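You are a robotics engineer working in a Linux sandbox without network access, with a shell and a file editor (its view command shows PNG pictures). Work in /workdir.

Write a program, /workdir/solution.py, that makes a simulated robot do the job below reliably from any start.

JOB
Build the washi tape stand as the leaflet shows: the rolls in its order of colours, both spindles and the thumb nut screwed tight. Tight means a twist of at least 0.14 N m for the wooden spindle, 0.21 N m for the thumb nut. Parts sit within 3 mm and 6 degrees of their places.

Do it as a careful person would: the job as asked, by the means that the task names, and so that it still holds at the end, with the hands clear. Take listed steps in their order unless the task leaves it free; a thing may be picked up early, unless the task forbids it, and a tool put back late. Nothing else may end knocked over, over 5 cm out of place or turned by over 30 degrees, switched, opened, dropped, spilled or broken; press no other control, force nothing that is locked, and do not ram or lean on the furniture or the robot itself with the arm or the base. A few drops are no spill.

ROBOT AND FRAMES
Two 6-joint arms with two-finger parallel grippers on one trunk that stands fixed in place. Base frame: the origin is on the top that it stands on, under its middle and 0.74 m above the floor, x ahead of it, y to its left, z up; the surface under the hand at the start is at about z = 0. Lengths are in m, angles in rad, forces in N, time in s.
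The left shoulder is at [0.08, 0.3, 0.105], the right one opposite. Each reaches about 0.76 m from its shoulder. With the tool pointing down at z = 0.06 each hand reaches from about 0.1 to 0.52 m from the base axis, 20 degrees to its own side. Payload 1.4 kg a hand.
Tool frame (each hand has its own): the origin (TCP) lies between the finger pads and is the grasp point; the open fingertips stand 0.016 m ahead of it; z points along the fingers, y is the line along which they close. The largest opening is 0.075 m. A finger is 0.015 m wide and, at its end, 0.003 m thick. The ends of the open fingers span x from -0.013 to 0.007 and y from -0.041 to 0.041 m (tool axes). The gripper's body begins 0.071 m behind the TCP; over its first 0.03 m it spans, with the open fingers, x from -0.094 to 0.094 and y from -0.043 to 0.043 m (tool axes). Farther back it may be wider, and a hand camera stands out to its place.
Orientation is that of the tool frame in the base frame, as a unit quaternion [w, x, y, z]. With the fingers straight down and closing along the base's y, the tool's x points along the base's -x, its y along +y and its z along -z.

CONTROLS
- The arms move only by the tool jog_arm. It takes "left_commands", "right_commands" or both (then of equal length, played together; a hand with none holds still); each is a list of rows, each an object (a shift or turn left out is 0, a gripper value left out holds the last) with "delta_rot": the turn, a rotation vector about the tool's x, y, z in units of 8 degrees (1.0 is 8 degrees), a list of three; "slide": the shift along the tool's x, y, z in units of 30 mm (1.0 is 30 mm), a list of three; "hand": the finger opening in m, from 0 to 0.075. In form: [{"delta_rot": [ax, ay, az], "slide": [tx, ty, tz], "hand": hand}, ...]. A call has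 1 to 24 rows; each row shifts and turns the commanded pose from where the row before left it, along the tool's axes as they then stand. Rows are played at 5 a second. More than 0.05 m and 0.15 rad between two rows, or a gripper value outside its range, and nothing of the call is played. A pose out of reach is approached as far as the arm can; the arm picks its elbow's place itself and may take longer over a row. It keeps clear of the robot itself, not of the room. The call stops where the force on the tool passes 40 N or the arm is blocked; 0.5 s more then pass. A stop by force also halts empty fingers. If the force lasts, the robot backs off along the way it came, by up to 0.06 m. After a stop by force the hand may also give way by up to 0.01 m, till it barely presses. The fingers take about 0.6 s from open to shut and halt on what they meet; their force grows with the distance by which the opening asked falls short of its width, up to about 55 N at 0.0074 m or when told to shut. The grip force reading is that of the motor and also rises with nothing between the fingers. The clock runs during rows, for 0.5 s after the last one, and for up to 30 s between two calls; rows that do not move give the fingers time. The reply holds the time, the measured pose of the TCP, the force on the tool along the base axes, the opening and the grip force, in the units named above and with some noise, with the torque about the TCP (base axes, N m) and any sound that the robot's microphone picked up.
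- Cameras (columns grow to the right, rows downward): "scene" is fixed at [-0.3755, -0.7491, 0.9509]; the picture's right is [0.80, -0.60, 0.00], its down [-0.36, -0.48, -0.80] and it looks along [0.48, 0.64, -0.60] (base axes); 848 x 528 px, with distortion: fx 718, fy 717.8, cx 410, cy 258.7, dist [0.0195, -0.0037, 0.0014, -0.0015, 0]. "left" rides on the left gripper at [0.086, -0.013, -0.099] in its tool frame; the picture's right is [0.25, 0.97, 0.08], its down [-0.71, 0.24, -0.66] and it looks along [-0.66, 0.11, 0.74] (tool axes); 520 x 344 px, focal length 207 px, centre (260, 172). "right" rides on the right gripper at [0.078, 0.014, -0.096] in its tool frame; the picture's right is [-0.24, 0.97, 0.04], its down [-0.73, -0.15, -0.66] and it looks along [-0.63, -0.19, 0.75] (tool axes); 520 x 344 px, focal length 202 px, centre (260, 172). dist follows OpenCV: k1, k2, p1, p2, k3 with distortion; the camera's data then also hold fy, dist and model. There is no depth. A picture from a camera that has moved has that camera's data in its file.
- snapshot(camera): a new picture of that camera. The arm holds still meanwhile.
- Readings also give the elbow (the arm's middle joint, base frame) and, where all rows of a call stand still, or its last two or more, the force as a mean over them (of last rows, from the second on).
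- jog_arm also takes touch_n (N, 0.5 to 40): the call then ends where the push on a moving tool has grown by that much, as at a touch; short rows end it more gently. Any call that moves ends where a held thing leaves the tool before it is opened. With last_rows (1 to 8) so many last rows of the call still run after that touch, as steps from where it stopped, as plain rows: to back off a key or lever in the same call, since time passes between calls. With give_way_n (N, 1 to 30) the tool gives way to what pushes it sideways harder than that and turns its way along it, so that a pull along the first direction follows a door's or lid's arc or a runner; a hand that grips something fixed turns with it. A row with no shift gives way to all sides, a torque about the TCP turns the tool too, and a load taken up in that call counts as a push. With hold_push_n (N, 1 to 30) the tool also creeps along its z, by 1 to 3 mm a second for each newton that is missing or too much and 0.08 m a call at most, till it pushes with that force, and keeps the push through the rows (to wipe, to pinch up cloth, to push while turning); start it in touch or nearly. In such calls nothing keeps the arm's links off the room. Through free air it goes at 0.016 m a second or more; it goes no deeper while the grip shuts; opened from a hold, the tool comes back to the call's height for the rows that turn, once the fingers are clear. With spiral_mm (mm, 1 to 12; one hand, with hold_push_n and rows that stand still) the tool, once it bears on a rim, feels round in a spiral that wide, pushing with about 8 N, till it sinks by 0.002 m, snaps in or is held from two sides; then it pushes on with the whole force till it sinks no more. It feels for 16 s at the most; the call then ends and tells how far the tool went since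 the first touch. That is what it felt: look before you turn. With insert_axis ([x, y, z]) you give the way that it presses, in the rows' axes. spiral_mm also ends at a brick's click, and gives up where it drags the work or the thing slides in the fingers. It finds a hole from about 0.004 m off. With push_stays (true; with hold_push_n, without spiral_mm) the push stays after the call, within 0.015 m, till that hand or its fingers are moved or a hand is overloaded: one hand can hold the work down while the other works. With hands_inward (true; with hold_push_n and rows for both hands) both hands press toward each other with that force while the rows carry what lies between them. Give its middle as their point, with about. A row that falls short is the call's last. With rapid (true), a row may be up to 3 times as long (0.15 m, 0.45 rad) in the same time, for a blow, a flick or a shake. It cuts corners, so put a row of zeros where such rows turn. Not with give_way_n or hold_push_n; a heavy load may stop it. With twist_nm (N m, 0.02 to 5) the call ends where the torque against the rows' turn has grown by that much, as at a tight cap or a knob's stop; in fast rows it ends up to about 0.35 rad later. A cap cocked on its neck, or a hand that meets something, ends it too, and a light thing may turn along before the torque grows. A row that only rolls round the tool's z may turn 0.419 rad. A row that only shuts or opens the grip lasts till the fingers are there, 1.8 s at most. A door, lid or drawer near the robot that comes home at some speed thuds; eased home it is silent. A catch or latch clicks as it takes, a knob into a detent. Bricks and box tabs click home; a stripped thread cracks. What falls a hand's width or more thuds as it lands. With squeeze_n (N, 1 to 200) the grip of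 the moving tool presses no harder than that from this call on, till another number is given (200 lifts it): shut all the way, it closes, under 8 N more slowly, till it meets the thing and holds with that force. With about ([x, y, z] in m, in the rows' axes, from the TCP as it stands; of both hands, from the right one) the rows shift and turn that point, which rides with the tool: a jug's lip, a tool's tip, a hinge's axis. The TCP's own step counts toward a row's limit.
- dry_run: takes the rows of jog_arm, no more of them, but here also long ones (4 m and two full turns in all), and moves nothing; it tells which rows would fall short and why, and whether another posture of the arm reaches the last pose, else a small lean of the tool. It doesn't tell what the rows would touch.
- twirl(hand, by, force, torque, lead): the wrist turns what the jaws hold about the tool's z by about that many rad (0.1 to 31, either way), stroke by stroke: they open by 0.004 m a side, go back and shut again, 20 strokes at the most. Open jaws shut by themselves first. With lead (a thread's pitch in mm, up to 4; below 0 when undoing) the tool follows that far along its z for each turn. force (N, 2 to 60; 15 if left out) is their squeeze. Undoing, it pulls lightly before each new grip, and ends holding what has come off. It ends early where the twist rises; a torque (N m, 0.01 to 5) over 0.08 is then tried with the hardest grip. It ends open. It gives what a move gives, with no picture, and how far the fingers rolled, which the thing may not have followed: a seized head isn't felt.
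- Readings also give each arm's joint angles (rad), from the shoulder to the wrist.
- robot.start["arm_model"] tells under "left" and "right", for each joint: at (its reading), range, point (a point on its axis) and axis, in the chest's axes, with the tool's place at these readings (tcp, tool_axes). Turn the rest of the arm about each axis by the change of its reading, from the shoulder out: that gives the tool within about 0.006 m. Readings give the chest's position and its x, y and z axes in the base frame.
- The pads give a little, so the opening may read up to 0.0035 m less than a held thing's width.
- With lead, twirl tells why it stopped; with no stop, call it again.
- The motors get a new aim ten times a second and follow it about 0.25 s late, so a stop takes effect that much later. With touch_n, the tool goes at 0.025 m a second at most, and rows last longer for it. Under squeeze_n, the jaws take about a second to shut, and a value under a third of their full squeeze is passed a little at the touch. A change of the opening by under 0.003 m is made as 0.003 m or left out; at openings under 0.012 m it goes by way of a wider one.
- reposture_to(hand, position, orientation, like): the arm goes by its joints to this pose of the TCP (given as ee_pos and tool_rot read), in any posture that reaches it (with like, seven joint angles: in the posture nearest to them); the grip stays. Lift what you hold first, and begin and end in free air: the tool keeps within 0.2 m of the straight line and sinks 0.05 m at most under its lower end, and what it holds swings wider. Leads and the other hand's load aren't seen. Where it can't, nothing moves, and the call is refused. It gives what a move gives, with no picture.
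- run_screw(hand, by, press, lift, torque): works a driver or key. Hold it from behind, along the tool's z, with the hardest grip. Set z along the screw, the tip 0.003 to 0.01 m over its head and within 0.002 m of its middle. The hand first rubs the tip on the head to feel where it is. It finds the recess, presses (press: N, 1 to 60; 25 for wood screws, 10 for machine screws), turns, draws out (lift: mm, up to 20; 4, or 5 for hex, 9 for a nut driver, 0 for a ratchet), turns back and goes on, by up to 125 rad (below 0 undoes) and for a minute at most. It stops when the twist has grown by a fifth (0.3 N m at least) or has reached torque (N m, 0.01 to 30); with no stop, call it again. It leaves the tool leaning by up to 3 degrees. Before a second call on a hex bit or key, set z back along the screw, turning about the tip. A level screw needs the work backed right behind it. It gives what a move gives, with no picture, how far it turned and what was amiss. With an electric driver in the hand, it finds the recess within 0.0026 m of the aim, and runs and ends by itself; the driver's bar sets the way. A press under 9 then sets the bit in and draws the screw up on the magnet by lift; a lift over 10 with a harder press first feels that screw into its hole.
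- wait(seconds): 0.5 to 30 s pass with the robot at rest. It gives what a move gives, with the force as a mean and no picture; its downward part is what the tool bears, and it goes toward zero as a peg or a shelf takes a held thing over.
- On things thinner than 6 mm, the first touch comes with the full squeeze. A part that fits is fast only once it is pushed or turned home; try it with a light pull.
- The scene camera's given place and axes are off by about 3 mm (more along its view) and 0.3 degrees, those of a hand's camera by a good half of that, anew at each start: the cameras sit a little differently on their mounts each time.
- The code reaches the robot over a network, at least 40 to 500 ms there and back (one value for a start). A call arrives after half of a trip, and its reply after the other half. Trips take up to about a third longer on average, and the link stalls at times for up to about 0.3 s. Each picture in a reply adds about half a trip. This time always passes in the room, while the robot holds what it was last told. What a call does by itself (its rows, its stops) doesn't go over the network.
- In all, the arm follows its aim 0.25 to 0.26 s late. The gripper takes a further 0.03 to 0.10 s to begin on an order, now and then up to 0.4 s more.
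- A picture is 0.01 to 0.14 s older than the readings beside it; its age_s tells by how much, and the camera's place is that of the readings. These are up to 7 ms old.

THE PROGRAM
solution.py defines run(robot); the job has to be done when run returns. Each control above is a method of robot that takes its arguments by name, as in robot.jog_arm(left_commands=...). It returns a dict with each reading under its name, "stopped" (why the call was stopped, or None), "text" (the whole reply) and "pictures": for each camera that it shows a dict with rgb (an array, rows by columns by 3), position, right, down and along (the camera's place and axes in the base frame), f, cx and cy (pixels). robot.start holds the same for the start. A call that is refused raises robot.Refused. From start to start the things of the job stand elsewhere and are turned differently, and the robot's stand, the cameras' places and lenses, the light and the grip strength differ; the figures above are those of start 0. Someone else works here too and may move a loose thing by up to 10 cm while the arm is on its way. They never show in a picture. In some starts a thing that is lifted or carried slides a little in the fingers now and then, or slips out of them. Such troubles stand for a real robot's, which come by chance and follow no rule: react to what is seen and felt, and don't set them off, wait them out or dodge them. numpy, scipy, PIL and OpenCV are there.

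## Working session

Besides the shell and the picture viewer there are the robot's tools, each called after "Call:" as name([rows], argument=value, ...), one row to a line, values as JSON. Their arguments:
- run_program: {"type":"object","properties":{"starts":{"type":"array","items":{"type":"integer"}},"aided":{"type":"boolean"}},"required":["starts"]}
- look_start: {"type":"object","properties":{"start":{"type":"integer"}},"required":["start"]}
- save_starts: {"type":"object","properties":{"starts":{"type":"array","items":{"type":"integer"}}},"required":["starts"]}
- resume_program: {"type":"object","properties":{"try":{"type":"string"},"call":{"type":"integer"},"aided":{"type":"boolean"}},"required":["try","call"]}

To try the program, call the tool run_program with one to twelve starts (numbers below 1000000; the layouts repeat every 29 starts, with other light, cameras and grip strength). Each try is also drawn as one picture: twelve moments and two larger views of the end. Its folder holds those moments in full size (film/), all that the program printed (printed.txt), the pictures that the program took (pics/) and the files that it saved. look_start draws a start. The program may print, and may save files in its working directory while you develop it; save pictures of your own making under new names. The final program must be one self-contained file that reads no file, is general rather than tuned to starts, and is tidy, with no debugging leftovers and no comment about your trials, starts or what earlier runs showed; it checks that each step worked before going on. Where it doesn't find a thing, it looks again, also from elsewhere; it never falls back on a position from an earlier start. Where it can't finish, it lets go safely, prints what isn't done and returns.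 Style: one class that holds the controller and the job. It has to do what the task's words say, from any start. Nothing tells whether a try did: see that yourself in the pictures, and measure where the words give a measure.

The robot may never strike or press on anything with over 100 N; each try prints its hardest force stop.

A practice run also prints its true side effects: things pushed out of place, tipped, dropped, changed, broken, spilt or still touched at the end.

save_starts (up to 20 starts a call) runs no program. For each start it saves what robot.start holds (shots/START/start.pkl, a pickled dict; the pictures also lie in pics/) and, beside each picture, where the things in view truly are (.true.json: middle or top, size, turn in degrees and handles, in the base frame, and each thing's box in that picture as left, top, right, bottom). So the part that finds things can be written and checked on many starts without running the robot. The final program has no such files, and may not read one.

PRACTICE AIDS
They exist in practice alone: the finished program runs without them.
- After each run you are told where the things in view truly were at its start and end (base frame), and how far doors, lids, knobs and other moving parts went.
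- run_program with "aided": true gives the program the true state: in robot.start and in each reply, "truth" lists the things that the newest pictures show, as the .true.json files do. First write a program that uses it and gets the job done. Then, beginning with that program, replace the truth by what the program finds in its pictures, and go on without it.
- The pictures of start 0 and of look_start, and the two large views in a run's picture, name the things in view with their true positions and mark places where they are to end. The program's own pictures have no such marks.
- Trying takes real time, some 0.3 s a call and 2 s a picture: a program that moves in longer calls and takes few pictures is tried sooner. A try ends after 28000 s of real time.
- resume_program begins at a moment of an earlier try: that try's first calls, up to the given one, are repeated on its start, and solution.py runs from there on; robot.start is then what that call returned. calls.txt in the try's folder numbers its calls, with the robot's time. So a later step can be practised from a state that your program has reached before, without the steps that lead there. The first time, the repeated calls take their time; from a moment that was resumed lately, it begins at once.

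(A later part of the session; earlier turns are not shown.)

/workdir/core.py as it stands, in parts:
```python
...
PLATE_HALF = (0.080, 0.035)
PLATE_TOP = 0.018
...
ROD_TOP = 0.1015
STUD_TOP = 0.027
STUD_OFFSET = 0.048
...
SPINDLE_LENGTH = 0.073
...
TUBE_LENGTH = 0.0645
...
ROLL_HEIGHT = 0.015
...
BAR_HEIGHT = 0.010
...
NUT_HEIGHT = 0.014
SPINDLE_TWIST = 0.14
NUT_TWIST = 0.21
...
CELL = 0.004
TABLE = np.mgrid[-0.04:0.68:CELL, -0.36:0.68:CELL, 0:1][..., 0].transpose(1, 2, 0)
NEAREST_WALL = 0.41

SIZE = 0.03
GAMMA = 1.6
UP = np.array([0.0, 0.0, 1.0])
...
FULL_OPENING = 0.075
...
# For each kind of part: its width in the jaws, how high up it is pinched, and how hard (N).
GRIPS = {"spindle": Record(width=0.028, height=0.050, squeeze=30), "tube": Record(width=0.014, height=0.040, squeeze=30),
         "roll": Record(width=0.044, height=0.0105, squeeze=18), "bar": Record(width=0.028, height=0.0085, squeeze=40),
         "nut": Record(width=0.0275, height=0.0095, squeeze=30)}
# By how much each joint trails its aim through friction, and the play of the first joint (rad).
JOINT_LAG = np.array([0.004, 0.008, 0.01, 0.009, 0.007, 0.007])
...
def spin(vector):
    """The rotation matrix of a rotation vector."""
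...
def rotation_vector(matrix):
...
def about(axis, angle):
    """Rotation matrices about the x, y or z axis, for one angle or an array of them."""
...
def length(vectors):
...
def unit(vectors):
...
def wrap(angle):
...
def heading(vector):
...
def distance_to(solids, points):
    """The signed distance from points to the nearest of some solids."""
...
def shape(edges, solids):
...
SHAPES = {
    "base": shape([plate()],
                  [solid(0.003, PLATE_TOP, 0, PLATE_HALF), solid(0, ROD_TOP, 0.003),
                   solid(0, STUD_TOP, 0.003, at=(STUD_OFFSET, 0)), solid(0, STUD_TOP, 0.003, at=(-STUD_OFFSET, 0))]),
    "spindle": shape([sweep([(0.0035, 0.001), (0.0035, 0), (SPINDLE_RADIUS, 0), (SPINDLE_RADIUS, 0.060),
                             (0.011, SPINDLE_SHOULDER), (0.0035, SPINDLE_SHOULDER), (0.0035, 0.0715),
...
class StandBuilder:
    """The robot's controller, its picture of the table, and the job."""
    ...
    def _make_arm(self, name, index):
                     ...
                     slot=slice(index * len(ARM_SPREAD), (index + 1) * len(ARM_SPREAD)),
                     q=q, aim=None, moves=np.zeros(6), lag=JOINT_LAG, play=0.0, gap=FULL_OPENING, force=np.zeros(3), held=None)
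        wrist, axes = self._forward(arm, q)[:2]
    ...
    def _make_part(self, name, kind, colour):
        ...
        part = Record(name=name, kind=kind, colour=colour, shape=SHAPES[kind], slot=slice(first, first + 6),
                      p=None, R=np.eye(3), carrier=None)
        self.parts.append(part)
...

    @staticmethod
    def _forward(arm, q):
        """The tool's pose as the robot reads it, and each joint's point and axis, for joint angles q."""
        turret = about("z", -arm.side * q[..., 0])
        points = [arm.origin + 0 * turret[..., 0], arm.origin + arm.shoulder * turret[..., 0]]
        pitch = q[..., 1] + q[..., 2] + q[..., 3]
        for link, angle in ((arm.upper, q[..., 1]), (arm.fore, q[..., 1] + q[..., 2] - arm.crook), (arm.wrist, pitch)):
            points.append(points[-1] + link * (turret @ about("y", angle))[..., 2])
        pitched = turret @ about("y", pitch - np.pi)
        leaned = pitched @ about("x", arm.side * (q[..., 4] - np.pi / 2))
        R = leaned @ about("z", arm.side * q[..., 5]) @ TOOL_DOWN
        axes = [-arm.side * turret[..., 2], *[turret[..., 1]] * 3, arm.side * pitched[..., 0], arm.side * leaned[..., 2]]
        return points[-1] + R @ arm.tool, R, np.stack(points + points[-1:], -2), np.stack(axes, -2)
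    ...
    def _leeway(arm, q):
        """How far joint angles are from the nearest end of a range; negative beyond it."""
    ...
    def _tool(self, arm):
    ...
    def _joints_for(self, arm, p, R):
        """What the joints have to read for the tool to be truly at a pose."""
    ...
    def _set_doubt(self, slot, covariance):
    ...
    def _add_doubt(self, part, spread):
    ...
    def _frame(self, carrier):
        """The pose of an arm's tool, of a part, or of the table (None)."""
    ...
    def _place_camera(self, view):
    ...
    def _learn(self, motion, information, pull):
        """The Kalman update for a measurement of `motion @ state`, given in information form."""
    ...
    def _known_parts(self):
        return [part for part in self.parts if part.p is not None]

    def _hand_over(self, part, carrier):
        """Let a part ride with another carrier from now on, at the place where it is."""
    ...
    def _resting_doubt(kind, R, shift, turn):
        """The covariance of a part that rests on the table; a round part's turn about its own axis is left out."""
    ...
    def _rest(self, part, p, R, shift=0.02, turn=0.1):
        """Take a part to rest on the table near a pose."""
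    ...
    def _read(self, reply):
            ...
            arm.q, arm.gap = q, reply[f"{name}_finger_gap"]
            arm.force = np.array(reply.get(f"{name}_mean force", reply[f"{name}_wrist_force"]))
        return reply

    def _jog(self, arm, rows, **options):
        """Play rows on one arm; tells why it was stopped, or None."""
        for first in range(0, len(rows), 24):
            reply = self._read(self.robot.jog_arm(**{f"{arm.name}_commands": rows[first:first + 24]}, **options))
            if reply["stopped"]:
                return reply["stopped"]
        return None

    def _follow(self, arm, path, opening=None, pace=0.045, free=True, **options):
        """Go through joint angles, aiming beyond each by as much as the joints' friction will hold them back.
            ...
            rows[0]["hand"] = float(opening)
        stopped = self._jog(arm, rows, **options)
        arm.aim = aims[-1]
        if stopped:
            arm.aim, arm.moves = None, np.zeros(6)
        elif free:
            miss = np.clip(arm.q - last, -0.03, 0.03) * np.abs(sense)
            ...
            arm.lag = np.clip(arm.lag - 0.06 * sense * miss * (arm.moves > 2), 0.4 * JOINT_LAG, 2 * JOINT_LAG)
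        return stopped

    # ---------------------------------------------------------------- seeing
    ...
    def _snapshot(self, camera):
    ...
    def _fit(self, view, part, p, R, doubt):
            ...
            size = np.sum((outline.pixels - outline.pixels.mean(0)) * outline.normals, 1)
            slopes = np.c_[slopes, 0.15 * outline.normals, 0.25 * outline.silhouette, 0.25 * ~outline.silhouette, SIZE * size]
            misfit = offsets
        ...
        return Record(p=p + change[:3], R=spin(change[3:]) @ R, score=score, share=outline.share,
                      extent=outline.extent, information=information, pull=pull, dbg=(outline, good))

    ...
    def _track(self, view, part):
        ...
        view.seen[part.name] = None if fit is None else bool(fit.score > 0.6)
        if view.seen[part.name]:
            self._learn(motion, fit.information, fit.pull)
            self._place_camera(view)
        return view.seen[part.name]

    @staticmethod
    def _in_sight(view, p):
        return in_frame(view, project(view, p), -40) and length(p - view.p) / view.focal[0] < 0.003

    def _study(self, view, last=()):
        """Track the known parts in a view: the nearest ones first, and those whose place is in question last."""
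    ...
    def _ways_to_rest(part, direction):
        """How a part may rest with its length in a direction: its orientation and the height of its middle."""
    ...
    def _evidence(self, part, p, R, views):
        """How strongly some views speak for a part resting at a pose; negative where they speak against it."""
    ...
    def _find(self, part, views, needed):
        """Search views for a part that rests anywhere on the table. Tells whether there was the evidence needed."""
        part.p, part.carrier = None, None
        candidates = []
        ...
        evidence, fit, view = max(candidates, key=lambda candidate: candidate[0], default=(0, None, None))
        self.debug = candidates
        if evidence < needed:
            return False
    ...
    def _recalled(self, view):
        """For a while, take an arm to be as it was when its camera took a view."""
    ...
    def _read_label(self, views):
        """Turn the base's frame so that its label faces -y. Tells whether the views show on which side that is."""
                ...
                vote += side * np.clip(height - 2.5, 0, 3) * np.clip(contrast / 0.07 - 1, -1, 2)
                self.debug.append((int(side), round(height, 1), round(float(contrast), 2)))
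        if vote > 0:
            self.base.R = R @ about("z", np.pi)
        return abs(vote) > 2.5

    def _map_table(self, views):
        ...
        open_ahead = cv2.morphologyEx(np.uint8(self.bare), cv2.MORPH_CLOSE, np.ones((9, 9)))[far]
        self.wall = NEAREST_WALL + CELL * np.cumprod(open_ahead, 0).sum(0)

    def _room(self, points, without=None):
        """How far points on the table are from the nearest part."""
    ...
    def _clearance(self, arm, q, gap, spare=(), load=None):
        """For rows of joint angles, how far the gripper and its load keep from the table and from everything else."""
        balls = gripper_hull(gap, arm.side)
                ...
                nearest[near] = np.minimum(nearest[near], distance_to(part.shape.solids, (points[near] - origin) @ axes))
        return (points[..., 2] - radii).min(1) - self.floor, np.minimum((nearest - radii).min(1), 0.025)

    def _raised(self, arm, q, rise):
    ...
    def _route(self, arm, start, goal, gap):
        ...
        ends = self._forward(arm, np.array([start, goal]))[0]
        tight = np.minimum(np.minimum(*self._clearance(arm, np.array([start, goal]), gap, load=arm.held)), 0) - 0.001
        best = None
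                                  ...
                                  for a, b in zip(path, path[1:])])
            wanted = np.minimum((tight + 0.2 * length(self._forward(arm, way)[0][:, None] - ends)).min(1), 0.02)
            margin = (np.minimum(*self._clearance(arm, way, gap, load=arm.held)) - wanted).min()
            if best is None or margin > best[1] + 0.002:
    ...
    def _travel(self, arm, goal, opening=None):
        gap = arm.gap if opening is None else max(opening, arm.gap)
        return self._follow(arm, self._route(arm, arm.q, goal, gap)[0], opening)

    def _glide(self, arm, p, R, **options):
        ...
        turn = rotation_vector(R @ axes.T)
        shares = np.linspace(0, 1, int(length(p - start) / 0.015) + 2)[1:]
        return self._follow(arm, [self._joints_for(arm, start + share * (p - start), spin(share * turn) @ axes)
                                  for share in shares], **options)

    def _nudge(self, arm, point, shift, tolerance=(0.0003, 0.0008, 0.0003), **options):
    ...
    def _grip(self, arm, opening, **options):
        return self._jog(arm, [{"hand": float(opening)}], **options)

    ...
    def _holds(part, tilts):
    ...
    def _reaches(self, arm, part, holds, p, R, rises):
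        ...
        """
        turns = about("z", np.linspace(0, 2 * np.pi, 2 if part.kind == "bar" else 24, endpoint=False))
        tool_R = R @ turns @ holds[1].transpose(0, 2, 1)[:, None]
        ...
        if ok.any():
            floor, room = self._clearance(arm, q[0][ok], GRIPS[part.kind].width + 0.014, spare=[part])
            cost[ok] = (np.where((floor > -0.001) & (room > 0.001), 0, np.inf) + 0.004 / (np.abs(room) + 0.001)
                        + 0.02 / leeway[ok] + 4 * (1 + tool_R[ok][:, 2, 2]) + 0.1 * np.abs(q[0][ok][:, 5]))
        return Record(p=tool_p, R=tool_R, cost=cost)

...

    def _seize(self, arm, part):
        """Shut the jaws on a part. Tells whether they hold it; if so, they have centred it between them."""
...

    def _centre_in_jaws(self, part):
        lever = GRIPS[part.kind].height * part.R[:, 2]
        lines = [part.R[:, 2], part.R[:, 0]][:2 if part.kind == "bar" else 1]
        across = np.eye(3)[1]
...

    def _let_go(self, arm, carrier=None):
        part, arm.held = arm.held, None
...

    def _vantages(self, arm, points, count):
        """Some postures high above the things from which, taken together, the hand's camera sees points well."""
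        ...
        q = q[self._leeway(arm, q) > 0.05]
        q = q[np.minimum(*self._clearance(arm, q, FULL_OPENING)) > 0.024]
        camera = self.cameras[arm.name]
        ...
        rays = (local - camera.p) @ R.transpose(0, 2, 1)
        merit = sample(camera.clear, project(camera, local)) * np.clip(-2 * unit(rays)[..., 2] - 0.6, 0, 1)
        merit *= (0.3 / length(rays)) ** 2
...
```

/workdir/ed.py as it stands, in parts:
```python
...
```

View /workdir/tmp/m1.jpg

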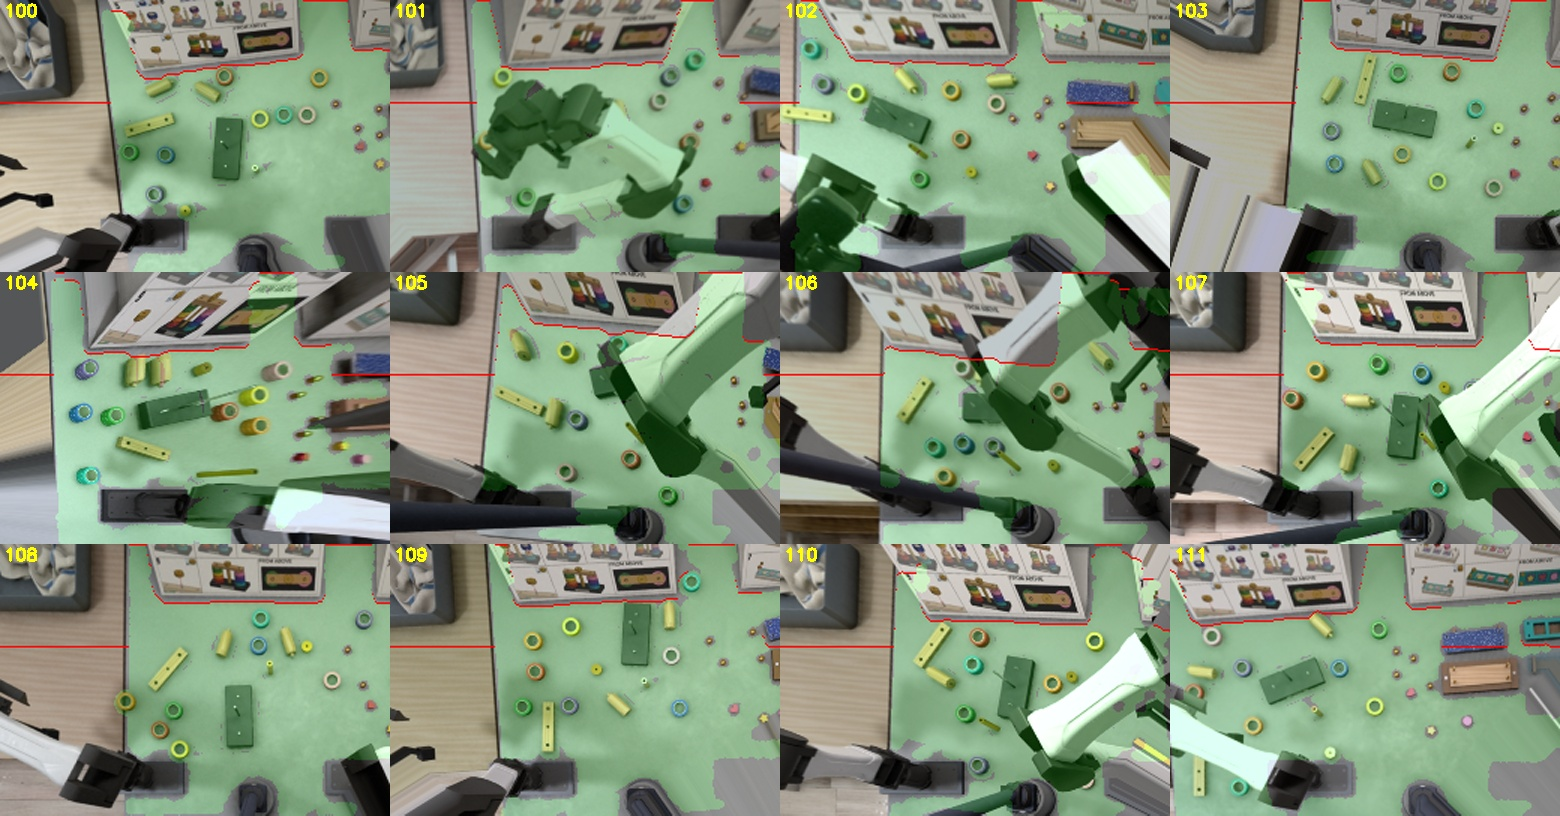

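```bash
cd /workdir && export OMP_NUM_THREADS=1 OPENBLAS_NUM_THREADS=1 && python3 - <<'E'
from ed import sub
# ---- head
sub('a_head',"SIZE = 0.03\n","")
sub('c_see',"SIZE * size","0.03 * size")
s=open('src/a_head.py').read()
a=s.index('GRIPS = {');b=s.index('# By how much each joint')
s=s[:a]+'''GRIPS = {"spindle": Record(width=0.028, height=0.050, squeeze=40), "tube": Record(width=0.014, height=0.040, squeeze=40),
         "roll": Record(width=0.044, height=0.0100, squeeze=20), "bar": Record(width=0.028, height=0.0085, squeeze=40),
         "nut": Record(width=0.0275, height=0.0100, squeeze=40)}
# The angles between the tool and a part's axis that a grasp may have, and the turns about that axis.
TILTS = np.radians([way * tilt for tilt in (0, 7, 14, 21, 28, 35, 45, 52, 60, 70, 80, 90, 100, 115) for way in (1, -1)][1:])
TURN_STEP = np.pi / 12
'''+s[b:]
open('src/a_head.py','w').write(s)
sub('a_head',"SPINDLE_TWIST","THREAD_PITCH = 0.0008\nTHREAD_LENGTH = 0.006\nSPINDLE_TWIST")
# ---- ctrl
sub('b_ctrl',"p=None, R=np.eye(3), carrier=None)","p=None, R=np.eye(3), carrier=None, misses=0)")
sub('b_ctrl',"        return [part for part in self.parts if part.p is not None]","        return [part for part in self.parts if part.p is not None and (part.carrier is not self.base or self.base.p is not None)]")
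sub('b_ctrl',"force=np.zeros(3), held=None","twist=0.0, held=None")
sub('b_ctrl',"""            arm.force = np.array(reply.get(f"{name}_mean force", reply[f"{name}_wrist_force"]))
""","""            arm.twist = reply[f"{name}_moment"][2]
            arm.force = np.array(reply[f"{name}_wrist_force"]) #D
""")
sub('b_ctrl','''        """Play rows on one arm; tells why it was stopped, or None."""
''','''        """Play rows on one arm. Like every setback, a stop or a lost part raises a RuntimeError."""
''')
sub('b_ctrl','''            if reply["stopped"]:
                return reply["stopped"]
        return None
''','''            if reply["stopped"]:
                arm.aim, arm.moves = None, np.zeros(6)
                raise RuntimeError(f"the {arm.name} arm was stopped: {reply['stopped']}")
''')
sub('b_ctrl','''        stopped = self._jog(arm, rows, **options)
        arm.aim = aims[-1]
        if stopped:
            arm.aim, arm.moves = None, np.zeros(6)
        elif free:''','''        self._jog(arm, rows, **options)
        arm.aim = aims[-1]
        if free:''')
sub('b_ctrl',"        return stopped\n","")
# ---- see
sub('c_see','''        if view.seen[part.name]:
            self._learn(motion, fit.information, fit.pull)
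            self._place_camera(view)
''','''        if view.seen[part.name]:
            part.misses = 0
            self._learn(motion, fit.information, fit.pull)
            self._place_camera(view)
        elif fit and fit.share > 0.8 and fit.score < 0.45:
            part.misses += 1
        if fit: view.scores = dict(getattr(view, "scores", {}), **{part.name: fit.score}) #D
''')
sub('c_see',", dbg=(outline, good))",",\n                      dbg=(outline, good), #D\n                      )")
sub('d_find',"        self.debug = candidates\n","        self.debug = candidates #D\n        if len(views) > 1: self.say('find', part.name, len(views), evidence, fit and fit.p * 1e3, fit and fit.R[:, 2]) #D\n")
sub('d_find',"                self.debug.append((int(side), round(height, 1), round(float(contrast), 2)))\n","")
sub('d_find',"        return abs(vote) > 2.5","        self.say('label', vote, np.degrees(heading(self.base.R[:, 0]))) #D\n        return abs(vote) > 4")
sub('d_find',"part.p, part.carrier = None, None","part.p, part.carrier, part.misses = None, None, 0")
sub('d_find',"        self.wall = NEAREST_WALL + CELL * np.cumprod(open_ahead, 0).sum(0)\n","""        y = TABLE[0, :, 1]
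        on_table = cv2.erode(np.uint8(self.bare.sum(0) > 20), np.ones(9)).ravel() > 0
        self.wall = np.interp(y, y[on_table], NEAREST_WALL + CELL * np.cumprod(open_ahead, 0).sum(0)[on_table])
""")
# ---- move
sub('e_move','how far the gripper and its load keep from the table and from everything else."""','how far the gripper and its load keep from the table, from the known things, and\n        from what may lie where the table is not known to be bare."""')
sub('e_move',"        return (points[..., 2] - radii).min(1) - self.floor, np.minimum((nearest - radii).min(1), 0.025)\n",
"""        height = points[..., 2] - radii
        return np.array([height - self.floor, np.minimum(nearest - radii, 0.025),
                         np.where(self._is_bare(points), np.inf, height - CLUTTER_HEIGHT)]).min(2)

    def _is_bare(self, points):
        cells = np.clip(np.round((points - TABLE[0, 0])[..., :2] / CELL).astype(int), 0, np.array(self.bare.shape) - 1)
        return self.bare[cells[..., 0], cells[..., 1]]
""")
sub('a_head',"NEAREST_WALL = 0.41\n","NEAREST_WALL = 0.41\nCLUTTER_HEIGHT = 0.04\n")
sub('e_move',"np.minimum(np.minimum(*self._clearance(arm, np.array([start, goal]), gap, load=arm.held)), 0)","np.minimum(self._clearance(arm, np.array([start, goal]), gap, load=arm.held), 0)[:, None]")
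sub('e_move',"[:, None] - ends)).min(1), 0.02)","[:, None] - ends)).min(2), 0.02)")
sub('e_move',"(np.minimum(*self._clearance(arm, way, gap, load=arm.held)) - wanted)","(self._clearance(arm, way, gap, load=arm.held) - wanted)")
sub('f_survey',"np.minimum(*self._clearance(arm, q, FULL_OPENING))","self._clearance(arm, q, FULL_OPENING).min(0)")
sub('e_move','''        return self._follow(arm, self._route(arm, arm.q, goal, gap)[0], opening)
''','''        if self._leeway(arm, goal) < -0.15:
            raise RuntimeError("a pose is out of reach")
        path, margin = self._route(arm, arm.q, goal, gap)
        if margin < -0.004: self.say('tight route', margin * 1e3) #D
        self._follow(arm, path, opening)
''')
sub('e_move','''        return self._follow(arm, [self._joints_for(arm, start + share * (p - start), spin(share * turn) @ axes)
                                  for share in shares], **options)
''','''        self._trace(arm, start + shares * (p - start), spin(shares * turn) @ axes, **options)

    def _trace(self, arm, p, R, **options):
        """Take the tool through some poses."""
        path = self._joints_for(arm, p, R)
        if self._leeway(arm, path).min() < -0.25:
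            raise RuntimeError("a pose is out of reach")
        self._follow(arm, np.clip(path, *arm.limits.T), **options)

    def _rise(self, arm, height, **options):
        p, R = self._tool(arm)
        self._glide(arm, p + height * UP, R, **options)
''')
sub('e_move',"/ 0.015) + 2)[1:]","/ 0.015) + 2)[1:, None]")
sub('e_move',"        return self._jog(arm, [{","        self._jog(arm, [{")
sub('e_move','np.linspace(0, 2 * np.pi, 2 if part.kind == "bar" else 24, endpoint=False)','np.arange(0, 6.28, np.pi if part.kind == "bar" else TURN_STEP)')
sub('e_move',"floor, room = self","floor, room, clutter = self")
sub('e_move',"0.1 * np.abs(q[0][ok][:, 5]))","0.1 * np.abs(q[0][ok][:, 5])\n                        - 20 * np.minimum(clutter, 0))")
s=open('src/e_move.py').read()
a=s.index('    def _seize');b=s.index('    def _centre_in_jaws')
s=s[:a]+'''    @staticmethod
    def _feels(arm, part):
        """Whether the jaws are as far apart as a part is wide."""
        return -0.006 < arm.gap - GRIPS[part.kind].width < 0.002

    def _seize(self, arm, part, squeeze=None):
        self._grip(arm, 0, squeeze_n=squeeze or GRIPS[part.kind].squeeze)
        if not self._feels(arm, part):
            self.say('gap', arm.gap) #D
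            raise RuntimeError(f"the jaws missed the {part.name}")

'''+s[b:]
s=s.replace('''    def _centre_in_jaws(self, part):
''','''    def _centre_in_jaws(self, part):
        """Tell the filter that the jaws have a part squarely between them."""
''')
a=s.index('    def _let_go')
s=s[:a]+'''    def _let_go(self, arm, carrier):
        part, arm.held = arm.held, None
        self._hand_over(part, carrier)
        self._grip(arm, GRIPS[part.kind].width + 0.013)
'''
open('src/e_move.py','w').write(s)
sub('f_survey',"def _vantages(self, arm, points, count):","def _vantages(self, arm, points, count, facing):")
sub('f_survey',"np.clip(-2 * unit(rays)[..., 2] - 0.6, 0, 1)","np.clip(-2 * np.sum(unit(rays) * facing, -1) - 0.6, 0, 1)")
E
cat >> src/f_survey.py <<'E'

    def _make_way_for(self, arm):
        self._park(self.right if arm is self.left else self.left)
        self.busy = arm

    def _look_at(self, arm, points, count, facing=UP):
        """Look at some points from a number of places, and give the views one by one."""
        self._make_way_for(arm)
        for q in self._vantages(arm, points, count, facing):
            self._travel(arm, q, FULL_OPENING)
            yield self._study(self._snapshot(arm.name))

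    def _look_everywhere(self):
        area = TABLE[12:-28:10, 15:-10:10].reshape(-1, 3)
        area = area[distance_to(self.fixtures, area + 0.01 * UP) > 0.01]
        for arm in self.arms.values():
            self._park(arm)
        yield self._study(self._snapshot("scene"))
        yield from self._look_at(self.right, area[area[:, 1] < 0.15], 4)
        yield from self._look_at(self.left, area[area[:, 1] > -0.15], 8)

    def _survey(self):
        """Find all parts, the table's free places and the front of the base. The rolls serve to calibrate the arms."""
        views = []
        for needed in (0.55, 0.45, 0.3):
            for view in self._look_everywhere():
                views.append(view)
                for roll in self.rolls.values():
                    if roll.p is None or roll.misses > 1:
                        self._find(roll, [view], 0.2)
            for view in views:
                with self._recalled(view):
                    self._place_camera(view)
            for part in self.parts:
                if part.p is None or self._evidence(part, part.p, part.R, views) < needed:
                    self._find(part, views, needed)
            missing = [part.name for part in self.parts if part.p is None]
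            if not missing:
                break
        else:
            raise RuntimeError("not found: " + ", ".join(missing))
        self._map_table(views)
        self.floor = 0.0
        self.covariance *= 2
        self._find_front(views)

    def _find_front(self, views):
        for _ in range(5):
            if self._read_label(views):
                return
            sides = np.outer([1, -1], self.base.R[:, 1])
            views = views + list(self._look_at(self.busy, self.base.p + PLATE_HALF[1] * sides, 2, sides))
        raise RuntimeError("the label on the base cannot be seen")

    def _find_again(self, part):
        """Look for a part that is not where it was: first round its last place, then all over the table."""
        views = []
        if part.p is not None:
            around = self._frame(part)[0] * [1, 1, 0] + np.mgrid[-2:3, -2:3, 0:1].reshape(3, -1).T * 0.045
            if part is not self.base:
                part.p = None
            views = list(self._look_at(self.busy, around, 3)) + [self._study(self._snapshot("scene"))]
        self.floor = ROD_TOP + 0.015
        found = self._find(part, views, 0.5)
        for needed in (0.55, 0.35):
            if not found:
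                views += self._look_everywhere()
                found = self._find(part, views, needed)
        if not found:
            raise RuntimeError(f"the {part.name} cannot be found")
        self.floor = 0.0
        if part is self.base:
            self._find_front(views)

    def _look(self, arm, *last):
        """Take a picture with a hand's camera as it stands, allowing for things having been nudged."""
        for part in self._known_parts():
            if part.carrier is None:
                self._add_doubt(part, [0.0002, 0.0002, 0, 0, 0, 0.002 * (part.kind in ("base", "bar"))])
        view = self._study(self._snapshot(arm.name), last)
        self.said(view, arm) #D
        return view.seen
E
cat > src/g_carry.py <<'E'

    # ---------------------------------------------------------------- fetching parts

    def _free_poses(self, part):
        """Some poses on bare table where a part could be put down to be taken again."""
        points = TABLE[45:115:4, ::4].reshape(-1, 3)
        edge = cv2.distanceTransform(np.uint8(self.bare), cv2.DIST_L2, 5)[45:115:4, ::4].ravel() * CELL
        reach = np.max([length((points - arm.origin)[:, :2]) for arm in self.arms.values()], 0)
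        merit = np.minimum(np.minimum(self._room(points, part), edge), 0.08) - 0.15 * np.maximum(reach - 0.4, 0)
        spots = []
        for k in np.argsort(-merit)[:200]:
            if len(spots) < 10 and all(length(points[k] - spot) > 0.05 for spot in spots):
                spots.append(points[k])
        ways = [(np.eye(3), part.shape.middle[2])]
        if part.kind == "bar" or part.R[2, 2] < 0.7:
            ways += [self._ways_to_rest(part, direction)[-1] for direction in np.arange(0.5, 6.28, np.pi / 3)]
        for spot in spots:
            for R, height in ways:
                p = spot + height * UP - R @ part.shape.middle
                shadow = (p + part.shape.edges[::7, 0] @ R.T) * [1, 1, 0]
                if self._is_bare(shadow + 0.012 * unit(shadow - spot)).all() and self._room(shadow, part).min() > 0.015:
                    yield p, R

    def _plan(self, part, seat):
        """Choose the arm and the grasp for a part, and where to put it down if no one grasp can take it to its seat."""
        arms, holds = list(self.arms.values()), self._holds(part, TILTS)
        grasps = [self._reaches(arm, part, holds, part.p, part.R, (0, 0.035)) for arm in arms]
        here = np.array([reach.cost.min(1) for reach in grasps])
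        there = np.array([self._seat_reaches(arm, part, holds, seat).cost.min(1) for arm in arms])
        stops, onward = [None], [there]
        if (here + there).min() > there.min() + 2:
            stops += self._free_poses(part)
            via = np.array([[self._reaches(arm, part, holds, *stop, (0, 0.035)).cost.min(1) for arm in arms]
                            for stop in stops[1:]]).reshape(-1, *there.shape)
            for _ in range(2):
                onward = [there, *(via + 1.2 + (via + np.min(onward, 0)).min((1, 2), keepdims=True))]
        total = here + np.array(onward)
        stop, a, tilt = np.unravel_index(total.argmin(), total.shape)
        turn = grasps[a].cost[tilt].argmin()
        self.say('plan', part.name, arms[a].name, 'cost', total.min(), here.min(), there.min(), 'tilt', np.degrees(TILTS[tilt]), 'via', stops[stop] and (stops[stop][0], stops[stop][1][2, 2])) #D
        return Record(cost=total.min(), arm=arms[a], p=grasps[a].p[tilt, turn], R=grasps[a].R[tilt, turn], stop=stops[stop])

    def _pick(self, arm, part, p, R):
        """Take a part from the table with the tool at a pose."""
        offset, axes = (p - part.p) @ part.R, part.R.T @ R
        self._make_way_for(arm)
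        self._travel(arm, self._joints_for(arm, p + 0.04 * UP, R), GRIPS[part.kind].width + 0.014)
        for rise in (0.012, 0.002):
            self.covariance[part.slot, part.slot] += self._resting_doubt(part.kind, part.R, 0.002, 0.03)
            if self._look(arm, part).get(part.name) is False:
                raise RuntimeError(f"the {part.name} is not where it was")
            self._glide(arm, part.p + part.R @ offset + rise * UP, part.R @ axes)
        for _ in range(4):
            tool = self._tool(arm)[0]
            if not self._nudge(arm, tool, part.p + part.R @ offset - tool, (0.0007, 0.0005, 0.0007)):
                break
        self._seize(arm, part)
        arm.held = part
        self._hand_over(part, arm)
        self._add_doubt(part, [0.0005, 0.005, 0.0005, 0.05, 0.01, 0.05])
        self._centre_in_jaws(part)
        self.say('seized', arm.gap * 1e3, part.p * 1e3, arm.force) #D
        self._rise(arm, 0.035)

    def _check_hold(self, arm):
        """Make sure that the jaws still have their part, and see how it sits in them."""
        part = arm.held
        if not self._feels(arm, part):
            raise RuntimeError(f"the {part.name} has slipped out")
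        for slide in (0.002, 0.006):
            self._add_doubt(part, [slide, 0.0002, slide, 0.002, 25 * slide, 0.002])
            seen = self._look(arm, part)
            if seen.get(part.name):
                break
        return seen

    def _set_down(self, arm, p, R):
        """Put the held part on the table at a pose."""
        part = arm.held
        reach = self._reaches(arm, part, (part.p[None], part.R[None]), p, R, (0.002, 0.025))
        if np.isinf(reach.cost.min()):
            raise RuntimeError(f"the {part.name} cannot be put down there")
        like = reach.R[0, reach.cost.argmin()]
        self._travel(arm, self._joints_for(arm, *self._tool_for(arm, p + 0.025 * UP, R, like)))
        self._check_hold(arm)
        self._glide(arm, *self._tool_for(arm, p + 0.005 * UP, R, like))
        self._glide(arm, *self._tool_for(arm, p - 0.002 * UP, R, like), free=False)
        self._let_go(arm, None)
        self.say('set down', part.p * 1e3, part.R[:, 2], arm.force) #D
        self._rest(part, np.r_[part.p[:2], p[2]], R, 0.002, 0.03)
        self._rise(arm, 0.04)

    def _fetch(self, part, seat):
        """Get a part into a hand that can take it to its seat, and give that arm."""
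        for _ in range(4):
            plan = self._plan(part, seat)
            if np.isinf(plan.cost):
                break
            self._pick(plan.arm, part, plan.p, plan.R)
            if plan.stop is None:
                return plan.arm
            self._set_down(plan.arm, *plan.stop)
        raise RuntimeError(f"no grasp takes the {part.name} to its place")
E
cat > src/h_mount.py <<'E'

    # ---------------------------------------------------------------- mounting parts

    def _over(self, seat, height):
        """The pose on a seat's axis at a height."""
        return self.base.p + self.base.R @ [seat.x, 0, height], self.base.R

    def _height(self, part):
        return self._frame(part)[0][2]

    def _seat_reaches(self, arm, part, holds, seat, top=None):
        """Like _reaches, for a part on its seat's axis. With a thread, `stroke` tells how far it can then be turned."""
        low = max(seat.z, 0.03) if part.kind == "roll" else seat.z
        reach = self._reaches(arm, part, holds, *self._over(seat, low), (0, (top or seat.entry + 0.008) - low))
        if seat.twist:
            ahead = np.array([np.roll(reach.cost, k, 1) for k in range(17)])
            steps = np.cumprod(np.isfinite(ahead), 0).sum(0) - 1
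            reach.stroke = steps * TURN_STEP
            reach.cost = np.where(steps > 3, 0.3 * reach.cost + 24 / np.maximum(steps, 1), np.inf)
        return reach

    def _line_up(self, arm, seat, like, offset):
        """Bring the held part just above the top of what it goes onto."""
        part = arm.held
        self._travel(arm, self._joints_for(arm, *self._tool_for(arm, *self._over(seat, seat.entry + 0.014), like)))
        self._add_doubt(self.base, [0.001, 0.001, 0, 0, 0, 0.01])
        if self._check_hold(arm).get(self.base.name) is False and self.base.misses:
            raise RuntimeError("the base is not where it was")
        p, R = self._over(seat, seat.entry + 0.004)
        self._glide(arm, *self._tool_for(arm, p + offset, R, like))
        self._look(arm, part)
        for _ in range(7):
            point = self._frame(part)[0]
            shift = self._over(seat, seat.entry + 0.003)[0] + offset - point
            if not self._nudge(arm, point, shift, (seat.play, 0.001, seat.play)):
                break
        self.say('lined up', _, self.where(part, seat)) #D

    def _push(self, arm, depth, radii=(), turn=0.0):
        """Aim the held part, upright, some way below where it is; on the way rub it round in circles, or turn it."""
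        point = self._frame(arm.held)[0]
        p, R = self._tool_for(arm, point, self.base.R, self._tool(arm)[1])
        radii = np.r_[np.repeat(radii, 7), 0]
        shifts = radii[:, None] * about("z", 0.9 * np.arange(len(radii)))[..., 0] - depth * UP
        turns = about("z", np.linspace(0, turn, len(radii) + 1)[1:])
        self._trace(arm, point + turns @ (p - point) + shifts, turns @ R, free=False)
        sunk = point[2] - self._height(arm.held)
        self.say('push', depth * 1e3, len(radii), turn, 'sunk', sunk * 1e3, self.where(arm.held), arm.force, arm.twist) #D
        return sunk

    def _slide_on(self, arm, seat):
        """Lower the lined-up part onto its seat, working it past whatever it catches on. Tells whether it got there."""
        part = arm.held
        self._nudge(arm, self._frame(part)[0], -0.008 * UP, free=False)
        self.say('first', self.where(part), arm.force) #D
        rubs = 0
        caught = self._height(part) > seat.entry - 0.0025
        while self._height(part) > seat.clear:
            if caught:
                rubs += 1
                if rubs > (2 if self._height(part) > seat.entry - 0.004 else 5):
                    return False
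                self._push(arm, 0.0025, (0.0015, 0.0025, 0.0035) if rubs % 2 else (0.003, 0.004, 0.005))
            caught = self._push(arm, 0.006) < 0.003
        heights = np.arange(seat.z - 0.001, max(self._height(part), seat.z), 0.002)
        p, R = self._tool_for(arm, self._frame(part)[0] * [1, 1, 0], self.base.R, self._tool(arm)[1])
        room = self._clearance(arm, self._joints_for(arm, p + np.outer(heights, UP), R), arm.gap, spare=[part])[1]
        lowest = heights[np.argmax(room >= min(0.001, room[-1]))] if part.kind == "roll" else heights[0]
        self._glide(arm, p + lowest * UP, R, free=False, pace=0.008)
        self.say('down', lowest * 1e3, self.where(part), arm.force) #D
        for _ in range(3):
            if self._height(part) > lowest + 0.004:
                self._push(arm, 0.006, (0.002,))
        return self._height(part) < lowest + 0.008

    def _start_thread(self, arm, stroke):
        """Turn the lined-up part onto its thread. Tells whether it then holds against a light pull."""
        self._nudge(arm, self._frame(arm.held)[0], -0.007 * UP, free=False)
        self.say('first', self.where(arm.held), arm.force) #D
        self._push(arm, 0.003, (0.0015, 0.0025, 0.0035))
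        self._push(arm, 0.004, (0.002, 0.002, 0), -stroke)
        return self._push(arm, -0.007) > -0.0035

    def _put_on(self, part, seat):
        """Fetch a part and leave it on its seat, or on the first turn of its thread."""
        arm = self._fetch(part, seat)
        for attempt in range(10):
            reach = self._seat_reaches(arm, part, (part.p[None], part.R[None]), seat, seat.entry)
            if np.isinf(reach.cost.min()):
                raise RuntimeError(f"the {part.name} sits badly in the jaws")
            best = 0, reach.cost.argmin()
            offset = 0.0007 * np.sqrt(max(attempt - 1, 0)) * about("z", 2.4 * attempt)[:, 0]
            self._line_up(arm, seat, reach.R[best], offset)
            if self._start_thread(arm, reach.stroke[best]) if seat.twist else self._slide_on(arm, seat):
                self._let_go(arm, self.base)
                part.p, part.R = np.array([seat.x, 0, seat.z + THREAD_LENGTH * bool(seat.twist)]), np.eye(3)
                self._set_doubt(part.slot, np.diag(np.square([seat.play, seat.play, 0.001, 0.005, 0.005, 0.005])))
                return
            self._rise(arm, seat.entry + 0.01 - self._height(part))
        raise RuntimeError(f"the {part.name} does not go on")

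    def _screw_down(self, part, seat):
        """Turn a started part stroke by stroke until it is tight."""
        holds = self._holds(part, TILTS)
        reaches = {arm.name: self._seat_reaches(arm, part, holds, seat, seat.z + THREAD_LENGTH) for arm in self.arms.values()}
        arm = min(self.arms.values(), key=lambda each: reaches[each.name].cost.min() + 2 * (each is not self.busy))
        reach, opening = reaches[arm.name], GRIPS[part.kind].width + 0.013
        if np.isinf(reach.cost.min()):
            raise RuntimeError(f"no hand can turn the {part.name}")
        tilt, turn = np.unravel_index(reach.cost.argmin(), reach.cost.shape)
        stroke = reach.stroke[tilt, turn]
        self.say('screw', arm.name, np.degrees(TILTS[tilt]), np.degrees(stroke)) #D

        def poses(start, end, sink=0.0, step=0.27):
            R = about("z", -np.linspace(start, end, int(abs(end - start) / step) + 2)[1:]) @ reach.R[tilt, turn]
            return self._frame(part)[0] - sink * UP - R @ holds[0][tilt], R

        self._make_way_for(arm)
        p, R = self._tool(arm)
        angle = stroke / 2 + wrap(heading(reach.R[tilt, turn][:, 1]) - heading(R[:, 1]) - stroke / 2)
        if length(p - poses(angle, angle)[0][0]) > 0.012 or abs(angle - stroke / 2) > stroke / 2 + 0.4:
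            angle = stroke / 2
            self._travel(arm, self._raised(arm, self._joints_for(arm, *poses(angle, angle))[0], 0.03), opening)
            self._look(arm, part)
            self._trace(arm, *poses(angle, angle))
        turned = 0.0
        while turned < 2 * np.pi * (THREAD_LENGTH / THREAD_PITCH + 5):
            self._trace(arm, *poses(angle, 0), rapid=True)
            self._add_doubt(part, [0, 0, 0.0004, 0, 0, 0])
            self._look(arm, part)
            self._seize(arm, part)
            self._trace(arm, *poses(0, stroke, 0.001), rapid=True, free=False)
            angle, turned, twist = stroke, turned + stroke, arm.twist
            part.p[2] = max(part.p[2] - THREAD_PITCH * stroke / (2 * np.pi), seat.z)
            self.say('stroke', turned / 6.283, 'z', part.p[2] * 1e3, 'twist', twist, 'lag', rotation_vector(self._tool(arm)[1] @ poses(stroke, stroke)[1][0].T)[2], arm.force, self.true(part)) #D
            self._grip(arm, opening)
            if twist > 0.2 and part.p[2] < seat.z + 0.003:
                angle = stroke / 2
                self._trace(arm, *poses(stroke, angle - 0.3), rapid=True)
                self._seize(arm, part, 200)
                for step in range(6):
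                    self._trace(arm, *poses(angle - 0.3 + 0.1 * step, angle - 0.2 + 0.1 * step, 0.002, 0.03), free=False)
                    self.say('tighten', arm.twist, arm.force, self.robot.last['text'][-200:] if 'crack' in self.robot.last['text'] else '') #D
                twist = arm.twist
                self._grip(arm, opening)
                if twist > seat.twist + 0.15:
                    return
        raise RuntimeError(f"the {part.name} does not get tight")

    def _mount(self, part, seat):
        """Do one step of the leaflet, from whatever state the part is in."""
        for other in self.parts:
            if other.carrier is None and (other.p is None or other.misses > 1):
                self._find_again(other)
        if part.carrier is not self.base:
            self._put_on(part, seat)
        if seat.twist:
            self._screw_down(part, seat)
        arm = self.busy
        self._rise(arm, max(0.115 - self._tool(arm)[0][2], 0.015))
        self._look(arm, part)
        self.say('MOUNTED', part.name, part.p * 1e3, self.true(part), self.true(self.base)) #D

    def _recover(self, part):
        """After a setback, get the hand empty and clear, and mark the part to be looked for again."""
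        arm = self.busy
        if arm.held and self._feels(arm, arm.held):
            self._rise(arm, 0.02)
            held = arm.held
            for pose in self._free_poses(held):
                if np.isfinite(self._reaches(arm, held, (held.p[None], held.R[None]), *pose, (0.002, 0.025)).cost.min()):
                    return self._set_down(arm, *pose)
        if arm.held:
            self._let_go(arm, None)
        else:
            self._grip(arm, max(arm.gap, GRIPS[part.kind].width + 0.013))
        self._follow(arm, [self._raised(arm, arm.q, 0.04)])
        part.misses = 2

    def build(self):
        """Do the whole job, and say what is left undone if it cannot be finished."""
        def seat(x, z, entry, play, clear=0.0, twist=0.0):
            return Record(x=x, z=z, entry=entry, play=play, clear=clear, twist=twist)

        tube_top = PLATE_TOP + TUBE_LENGTH
        steps = [(spindle, seat(x, PLATE_TOP, STUD_TOP, 0.0004, twist=SPINDLE_TWIST))
                 for spindle, x in zip(self.spindles, (-STUD_OFFSET, STUD_OFFSET))]
        steps.append((self.tube, seat(0, PLATE_TOP, ROD_TOP, 0.0005, clear=0.087)))
        steps += [(self.rolls[colour], seat(x, PLATE_TOP + k * ROLL_HEIGHT, PLATE_TOP + SPINDLE_LENGTH, 0.001, clear=0.075))
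                  for k, layer in enumerate(ROLL_LAYERS) for colour, x in zip(layer, (-STUD_OFFSET, STUD_OFFSET))]
        steps.append((self.bar, seat(0, tube_top, ROD_TOP, 0.0005, clear=0.086)))
        steps.append((self.nut, seat(0, tube_top + BAR_HEIGHT, ROD_TOP, 0.0004, twist=NUT_TWIST)))
        self.steps = steps #D
        if self.robot.dry: return #D
        if self.floor: #D
            self._survey()
        for part, place in steps:
            if getattr(part, 'done', 0): continue #D
            self.checkpoint(part.name) #D
            for attempt in range(5):
                try:
                    if attempt:
                        self._recover(part)
                    self._mount(part, place)
                    part.done = 1 #D
                    break
                except RuntimeError as setback:
                    self.say('SETBACK', setback) #D
            else:
                return
        self._park(self.busy)
        self.say('ALL DONE') #D
E
cat > dev.py <<'E'
"""Development harness: logging proxy, checkpoints."""
import sys,pickle,time,os,traceback
sys.path.insert(0,'/workdir')
from core import *
import core
np.set_printoptions(precision=2,suppress=True,linewidth=220)
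class Proxy:
    dry=False
    def __init__(s,robot):
        s._r=robot;s.start=dict(robot.start);s.Refused=robot.Refused
        s.log=[('start',{},s.start)];s.last=s.start;s.truth=s.start.get('truth');s.base=0
    def __getattr__(s,name):
        def f(**k):
            r=getattr(s._r,name)(**k);s.log.append((name,k,r))
            if 'time' in r: s.last=r
            if r.get('truth'): s.truth=r['truth']
            extra=[x for x in r.get('text','').split('\n') if x and not x.startswith(('left','right','chest','time'))]
            if name!='snapshot' and any(w in ' '.join(extra) for w in('hear','sound','thud','crack','click','stop','short')): print('TEXT',s.n,extra)
            return r
        return f
    @property
    def n(s): return s.base+len(s.log)-1
def fmt(x):
    if isinstance(x,(float,np.floating)): return '%.2f'%x
    if isinstance(x,np.ndarray): return '['+' '.join(('%.1f' if np.abs(x).max()>1.001 else '%.2f')%v for v in x.ravel())+']'
    if isinstance(x,(tuple,list)): return '('+' '.join(fmt(v) for v in x)+')'
    return str(x)
def say(b,*a): print('#%d %.0fs'%(b.robot.n,b.robot.last['time']),*[fmt(x) for x in a],flush=True)
STATES=[]
def said(b,v,arm):
    h=arm.held;sc=getattr(v,'scores',{})
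    STATES.append((b.robot.n,v.p,v.R,v.gap,{p.name:b._frame(p) for p in b._known_parts()},dict(v.seen),sc))
    b.say(' look',sum(x==True for x in v.seen.values()),'base',sc.get('base'),[(n.split()[0],sc[n]) for n,x in v.seen.items() if x==False],*(('held',sc.get(h.name),h.p*1e3,h.R[:2,2]*57.3) if h else ()))
def where(b,part,seat=None):
    p,R=b._frame(part);l=(p-b.base.p)@b.base.R
    l[0]-=np.round(l[0]/STUD_OFFSET)*STUD_OFFSET
    return l*1e3,R[:2,2]*57.3
def true(b,part):
    p,R=b._frame(part);key=part.name.split()[0]
    L=[t for t in b.robot.truth or [] if key in t['name'] and part.kind in t['name']]
    if not L: return ''
    t=min(L,key=lambda t:length(p[:2]-t['centre'][:2]));return 'T',np.r_[t['centre'][:2],t['foot_top_z'][0]]*1e3,int(t['yaw']),t['tilt']
def checkpoint(b,tag):
    r=b.robot;b.robot=None
    pickle.dump((r.n,b),open(f'ck_{r.n}.pkl','wb'));b.robot=r
    b.say('== STEP',tag)
for f in (say,said,where,true,checkpoint): setattr(StandBuilder,f.__name__,f)
def restore(robot,path):
    n,b=pickle.load(open(path,'rb'));b.robot=robot;robot.base=n
    for part in b.parts: part.shape=SHAPES[part.kind]
    return b
def harness(robot,main):
    so=sys.stdout;sys.stdout=open('out.txt','w',buffering=1)
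    r=Proxy(robot)
    try: main(r)
    except Exception:
        traceback.print_exc(file=sys.stdout);print(traceback.format_exc()[-400:],file=so)
    for n,a,x in r.log:
        for p in x.get('pictures',{}).values(): p['rgb']=cv2.imencode('.png',p['rgb'])[1]
    pickle.dump(r.log,open('log.pkl','wb'));pickle.dump((r.base,STATES),open('states.pkl','wb'))
    sys.stdout=so
E
python3 - <<'E'
from ed import sub
sub('c_see',"        return camera\n","        return Record(p=camera.p, R=camera.R, dist=None, focal=camera.focal, centre=camera.centre, clear=clear)\n")
sub('c_see',"        camera.clear = cv2","        clear = cv2")
E
python3 build.py; cat > g9.py <<'E'
# planning feasibility for all layouts, from the truth
from dev import *
from d1 import from_truth
from tr import truth
StandBuilder.say=lambda *a:None
for i in eval(sys.argv[1]):
    s=pickle.load(open(f'shots/{i}/start.pkl','rb'));b=StandBuilder(Record(start=s,dry=True));from_truth(b,truth(i));b.floor=0;b.build()
    far=max((p.p+p.shape.edges[:,0]@p.R.T)[:,0].max() for p in b._known_parts());ym=max(p.p[1] for p in b._known_parts())
    b.wall[:]=far+0.015;b.bare=(TABLE[...,0]<far)&(TABLE[...,1]<ym+0.05)&(TABLE[...,1]>ym-0.6)|(b._room(TABLE)<0.014)
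    if os.path.exists(f'tmp/b_{i+87}.pkl'): c=pickle.load(open(f'tmp/b_{i+87}.pkl','rb'));b.bare=c.bare;b.wall=np.where(c.wall>0.411,c.wall,0.5)
    o=[];t=time.time()
    for part,seat in b.steps:
        w=part.name[:3]+':'
        for k in range(4):
            if part.p is None: break
            pl=b._plan(part,seat)
            if np.isinf(pl.cost): w+='XXX';break
            w+=pl.arm.name[0].upper()+'%d'%np.degrees(np.arccos(np.clip(-pl.R[:,2]@part.R[:,2],-1,1))).round()
            if pl.stop is None:
                if seat.twist: r=b._seat_reaches(pl.arm,part,b._holds(part,TILTS),seat,seat.z+.006);w+='s%d'%np.degrees(r.stroke.ravel()[r.cost.argmin()])
                break
            b._rest(part,*pl.stop)
        part.p,part.R,part.carrier=np.array([seat.x,0,seat.z]),np.eye(3),b.base
        if not w.endswith(':L0'): o.append(w)
    print(i,'%.0fs'%(time.time()-t),*o,flush=True)
E
(python3 g9.py 'range(15)' > tmp/a.txt 2>&1 & python3 g9.py 'range(15,29)' > tmp/b.txt 2>&1; wait); cat tmp/a.txt tmp/b.txt
```

```text
0 7s spi:L115L60s149 spi:L100R60s135 bra:L14 red:L14 tea:L7 ora:L7 blu:L7 yel:R28 pur:R14 gre:L7 pin:L7 kee:L7 thu:L7s224
1 5s spi:R45L7s180 spi:L90L52s149 bra:L14 red:L14 ora:R14 blu:L7 yel:L7 pur:L7 pin:L7 kee:L7 thu:L0s239
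2 10s spi:L80R60s180 spi:R90L60s135 bra:L14 red:R14 tea:L7 ora:R7 blu:L7 yel:R7 pur:L7 gre:R7 pin:L7 kee:R14 thu:L7s224
3 10s spi:L80L60s165 spi:L70R52s135 bra:L14 tea:R14 ora:L7 blu:L7 pur:L7 gre:L14 pin:R14 kee:L7 thu:L0s239
4 6s spi:R52L0s135 spi:R100R60s149 bra:L7 red:L7 ora:L14 yel:L7 pur:L7 gre:L7 pin:L7 thu:L0s224
5 4s spi:L60s165 spi:XXX bra:L14 tea:L7 ora:L21 blu:L7 yel:L7 pur:L7 pin:R21 kee:L7 thu:L0s239
6 11s spi:R80L52s149 spi:R80R52s180 bra:L14 ora:L14 blu:L7 yel:L7 thu:L7s239
7 10s spi:L90L60s149 spi:R90L45L0s180 bra:L7 red:L21 pur:L7 gre:L7 pin:L28 thu:L0s239
8 9s spi:L90L52s149 spi:L90L45L7s149 bra:L7 tea:L7 gre:L21 thu:L7s239
9 6s spi:L60s149 spi:XXX bra:L14 red:L14 tea:L7 ora:L7 blu:L7 yel:L7 pur:L14 gre:L21 pin:L7 kee:L7 thu:L0s239
10 6s spi:R115L52s149 spi:R90R60s149 bra:L14 tea:L14 ora:R21 blu:L14 yel:L7 pur:L7 gre:R21 pin:L7 kee:L7 thu:L0s239
11 7s spi:L100R60s119 spi:R90L52s135 bra:L7 ora:L7 blu: yel:L7 pur:L7 gre:L21 thu:L0s239
12 6s spi:L60L0s165 spi:L90L52s149 bra:L7 ora:L21 pin:L7 kee:L7 thu:L0s239
13 10s spi:L100R45L0s180 spi:L90L52s165 bra:L14 red:L7 tea:R7 ora:R14 blu:L7 yel:L7 gre:L7 pin:R7 thu:L0s239
14 8s spi:L90L60s149 spi:L60L0s180 bra:L7 red:L7 tea:R14L7 blu:L7 yel:L7 pur:L21 pin:L7 kee:L7 thu:L7s239
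15 6s spi:R45L0s180 spi:L90L52s135 bra:L7 tea:XXX ora:L7 pur:L7 gre:L7 kee:L7 thu:L0s239
16 6s spi:L45L0s119 spi:L60L7s165 bra:L14 red:R21 tea:R14 blu:L7 yel:L7 pur:L7 gre:L7 pin:R7 kee:L7 thu:R0L7s239
17 5s spi:L60L0s135 spi:L52L7s165 bra:L7 blu:L7 pin:L14 thu:L0s239
18 9s spi:L80L60s165 spi:L115R52s135 bra:L14 tea:L14 ora:L21 blu:L14 yel:L7 pur:L14 gre:L7 pin:L14 kee:L14 thu:R0L14s194
19 7s spi:R100R60L21s149 spi:L52L7s180 bra:L7 red:L7 blu:L7 yel:L7 pur:L7 gre:L7 pin:L21 thu:L0s224
20 8s spi:L60L0s180 spi:L100L60s165 bra:L14 tea:L7 ora:L7 blu:L7 yel:L7 pur:R7 gre:L7 pin:R7 thu:L0s239
21 8s spi:L60s119 spi:L100R52L0s180 bra:L7 tea:R14 blu:L7 pur:R7 pin:R7 kee:L7 thu:R7s224
22 10s spi:L45L28s74 spi:R115R60s135 bra:L21 red:L21 tea:R35 ora:L21 blu:L14 yel:L21 pur:L7 gre:L21 pin:L14 kee:L7L21 thu:L28s135
23 8s spi:L90R45L0s194 spi:L60s165 bra:L14 red:L7 ora:L7 blu:L7 yel:R14 gre:L7 pin:R7 kee:L7 thu:L0s224
24 8s spi:L90L52s149 spi:L45L7s165 bra:L7 gre:L7 pin:L14 thu:L7s239
25 6s spi:L90L52s180 spi:L52L0s210 bra:L14 red:R21 tea:R21 ora:L7 blu:L7 yel:L14 pur:L7 gre:L7 pin:L7 kee:L7 thu:L0s224
26 6s spi:L60s165 spi:R52L7s180 bra:L14 tea:L7 blu:L7 pur:L7 gre:L7 pin:L7 thu:L0s239
27 7s spi:L100L60s149 spi:L115R60s90 bra:L7 yel:L7 thu:
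28 5s spi:L45R0s135 spi:L52L0s180 bra:L7 ora:L7 blu:L7 pur:R7 gre:L21 pin:L7 thu:
```

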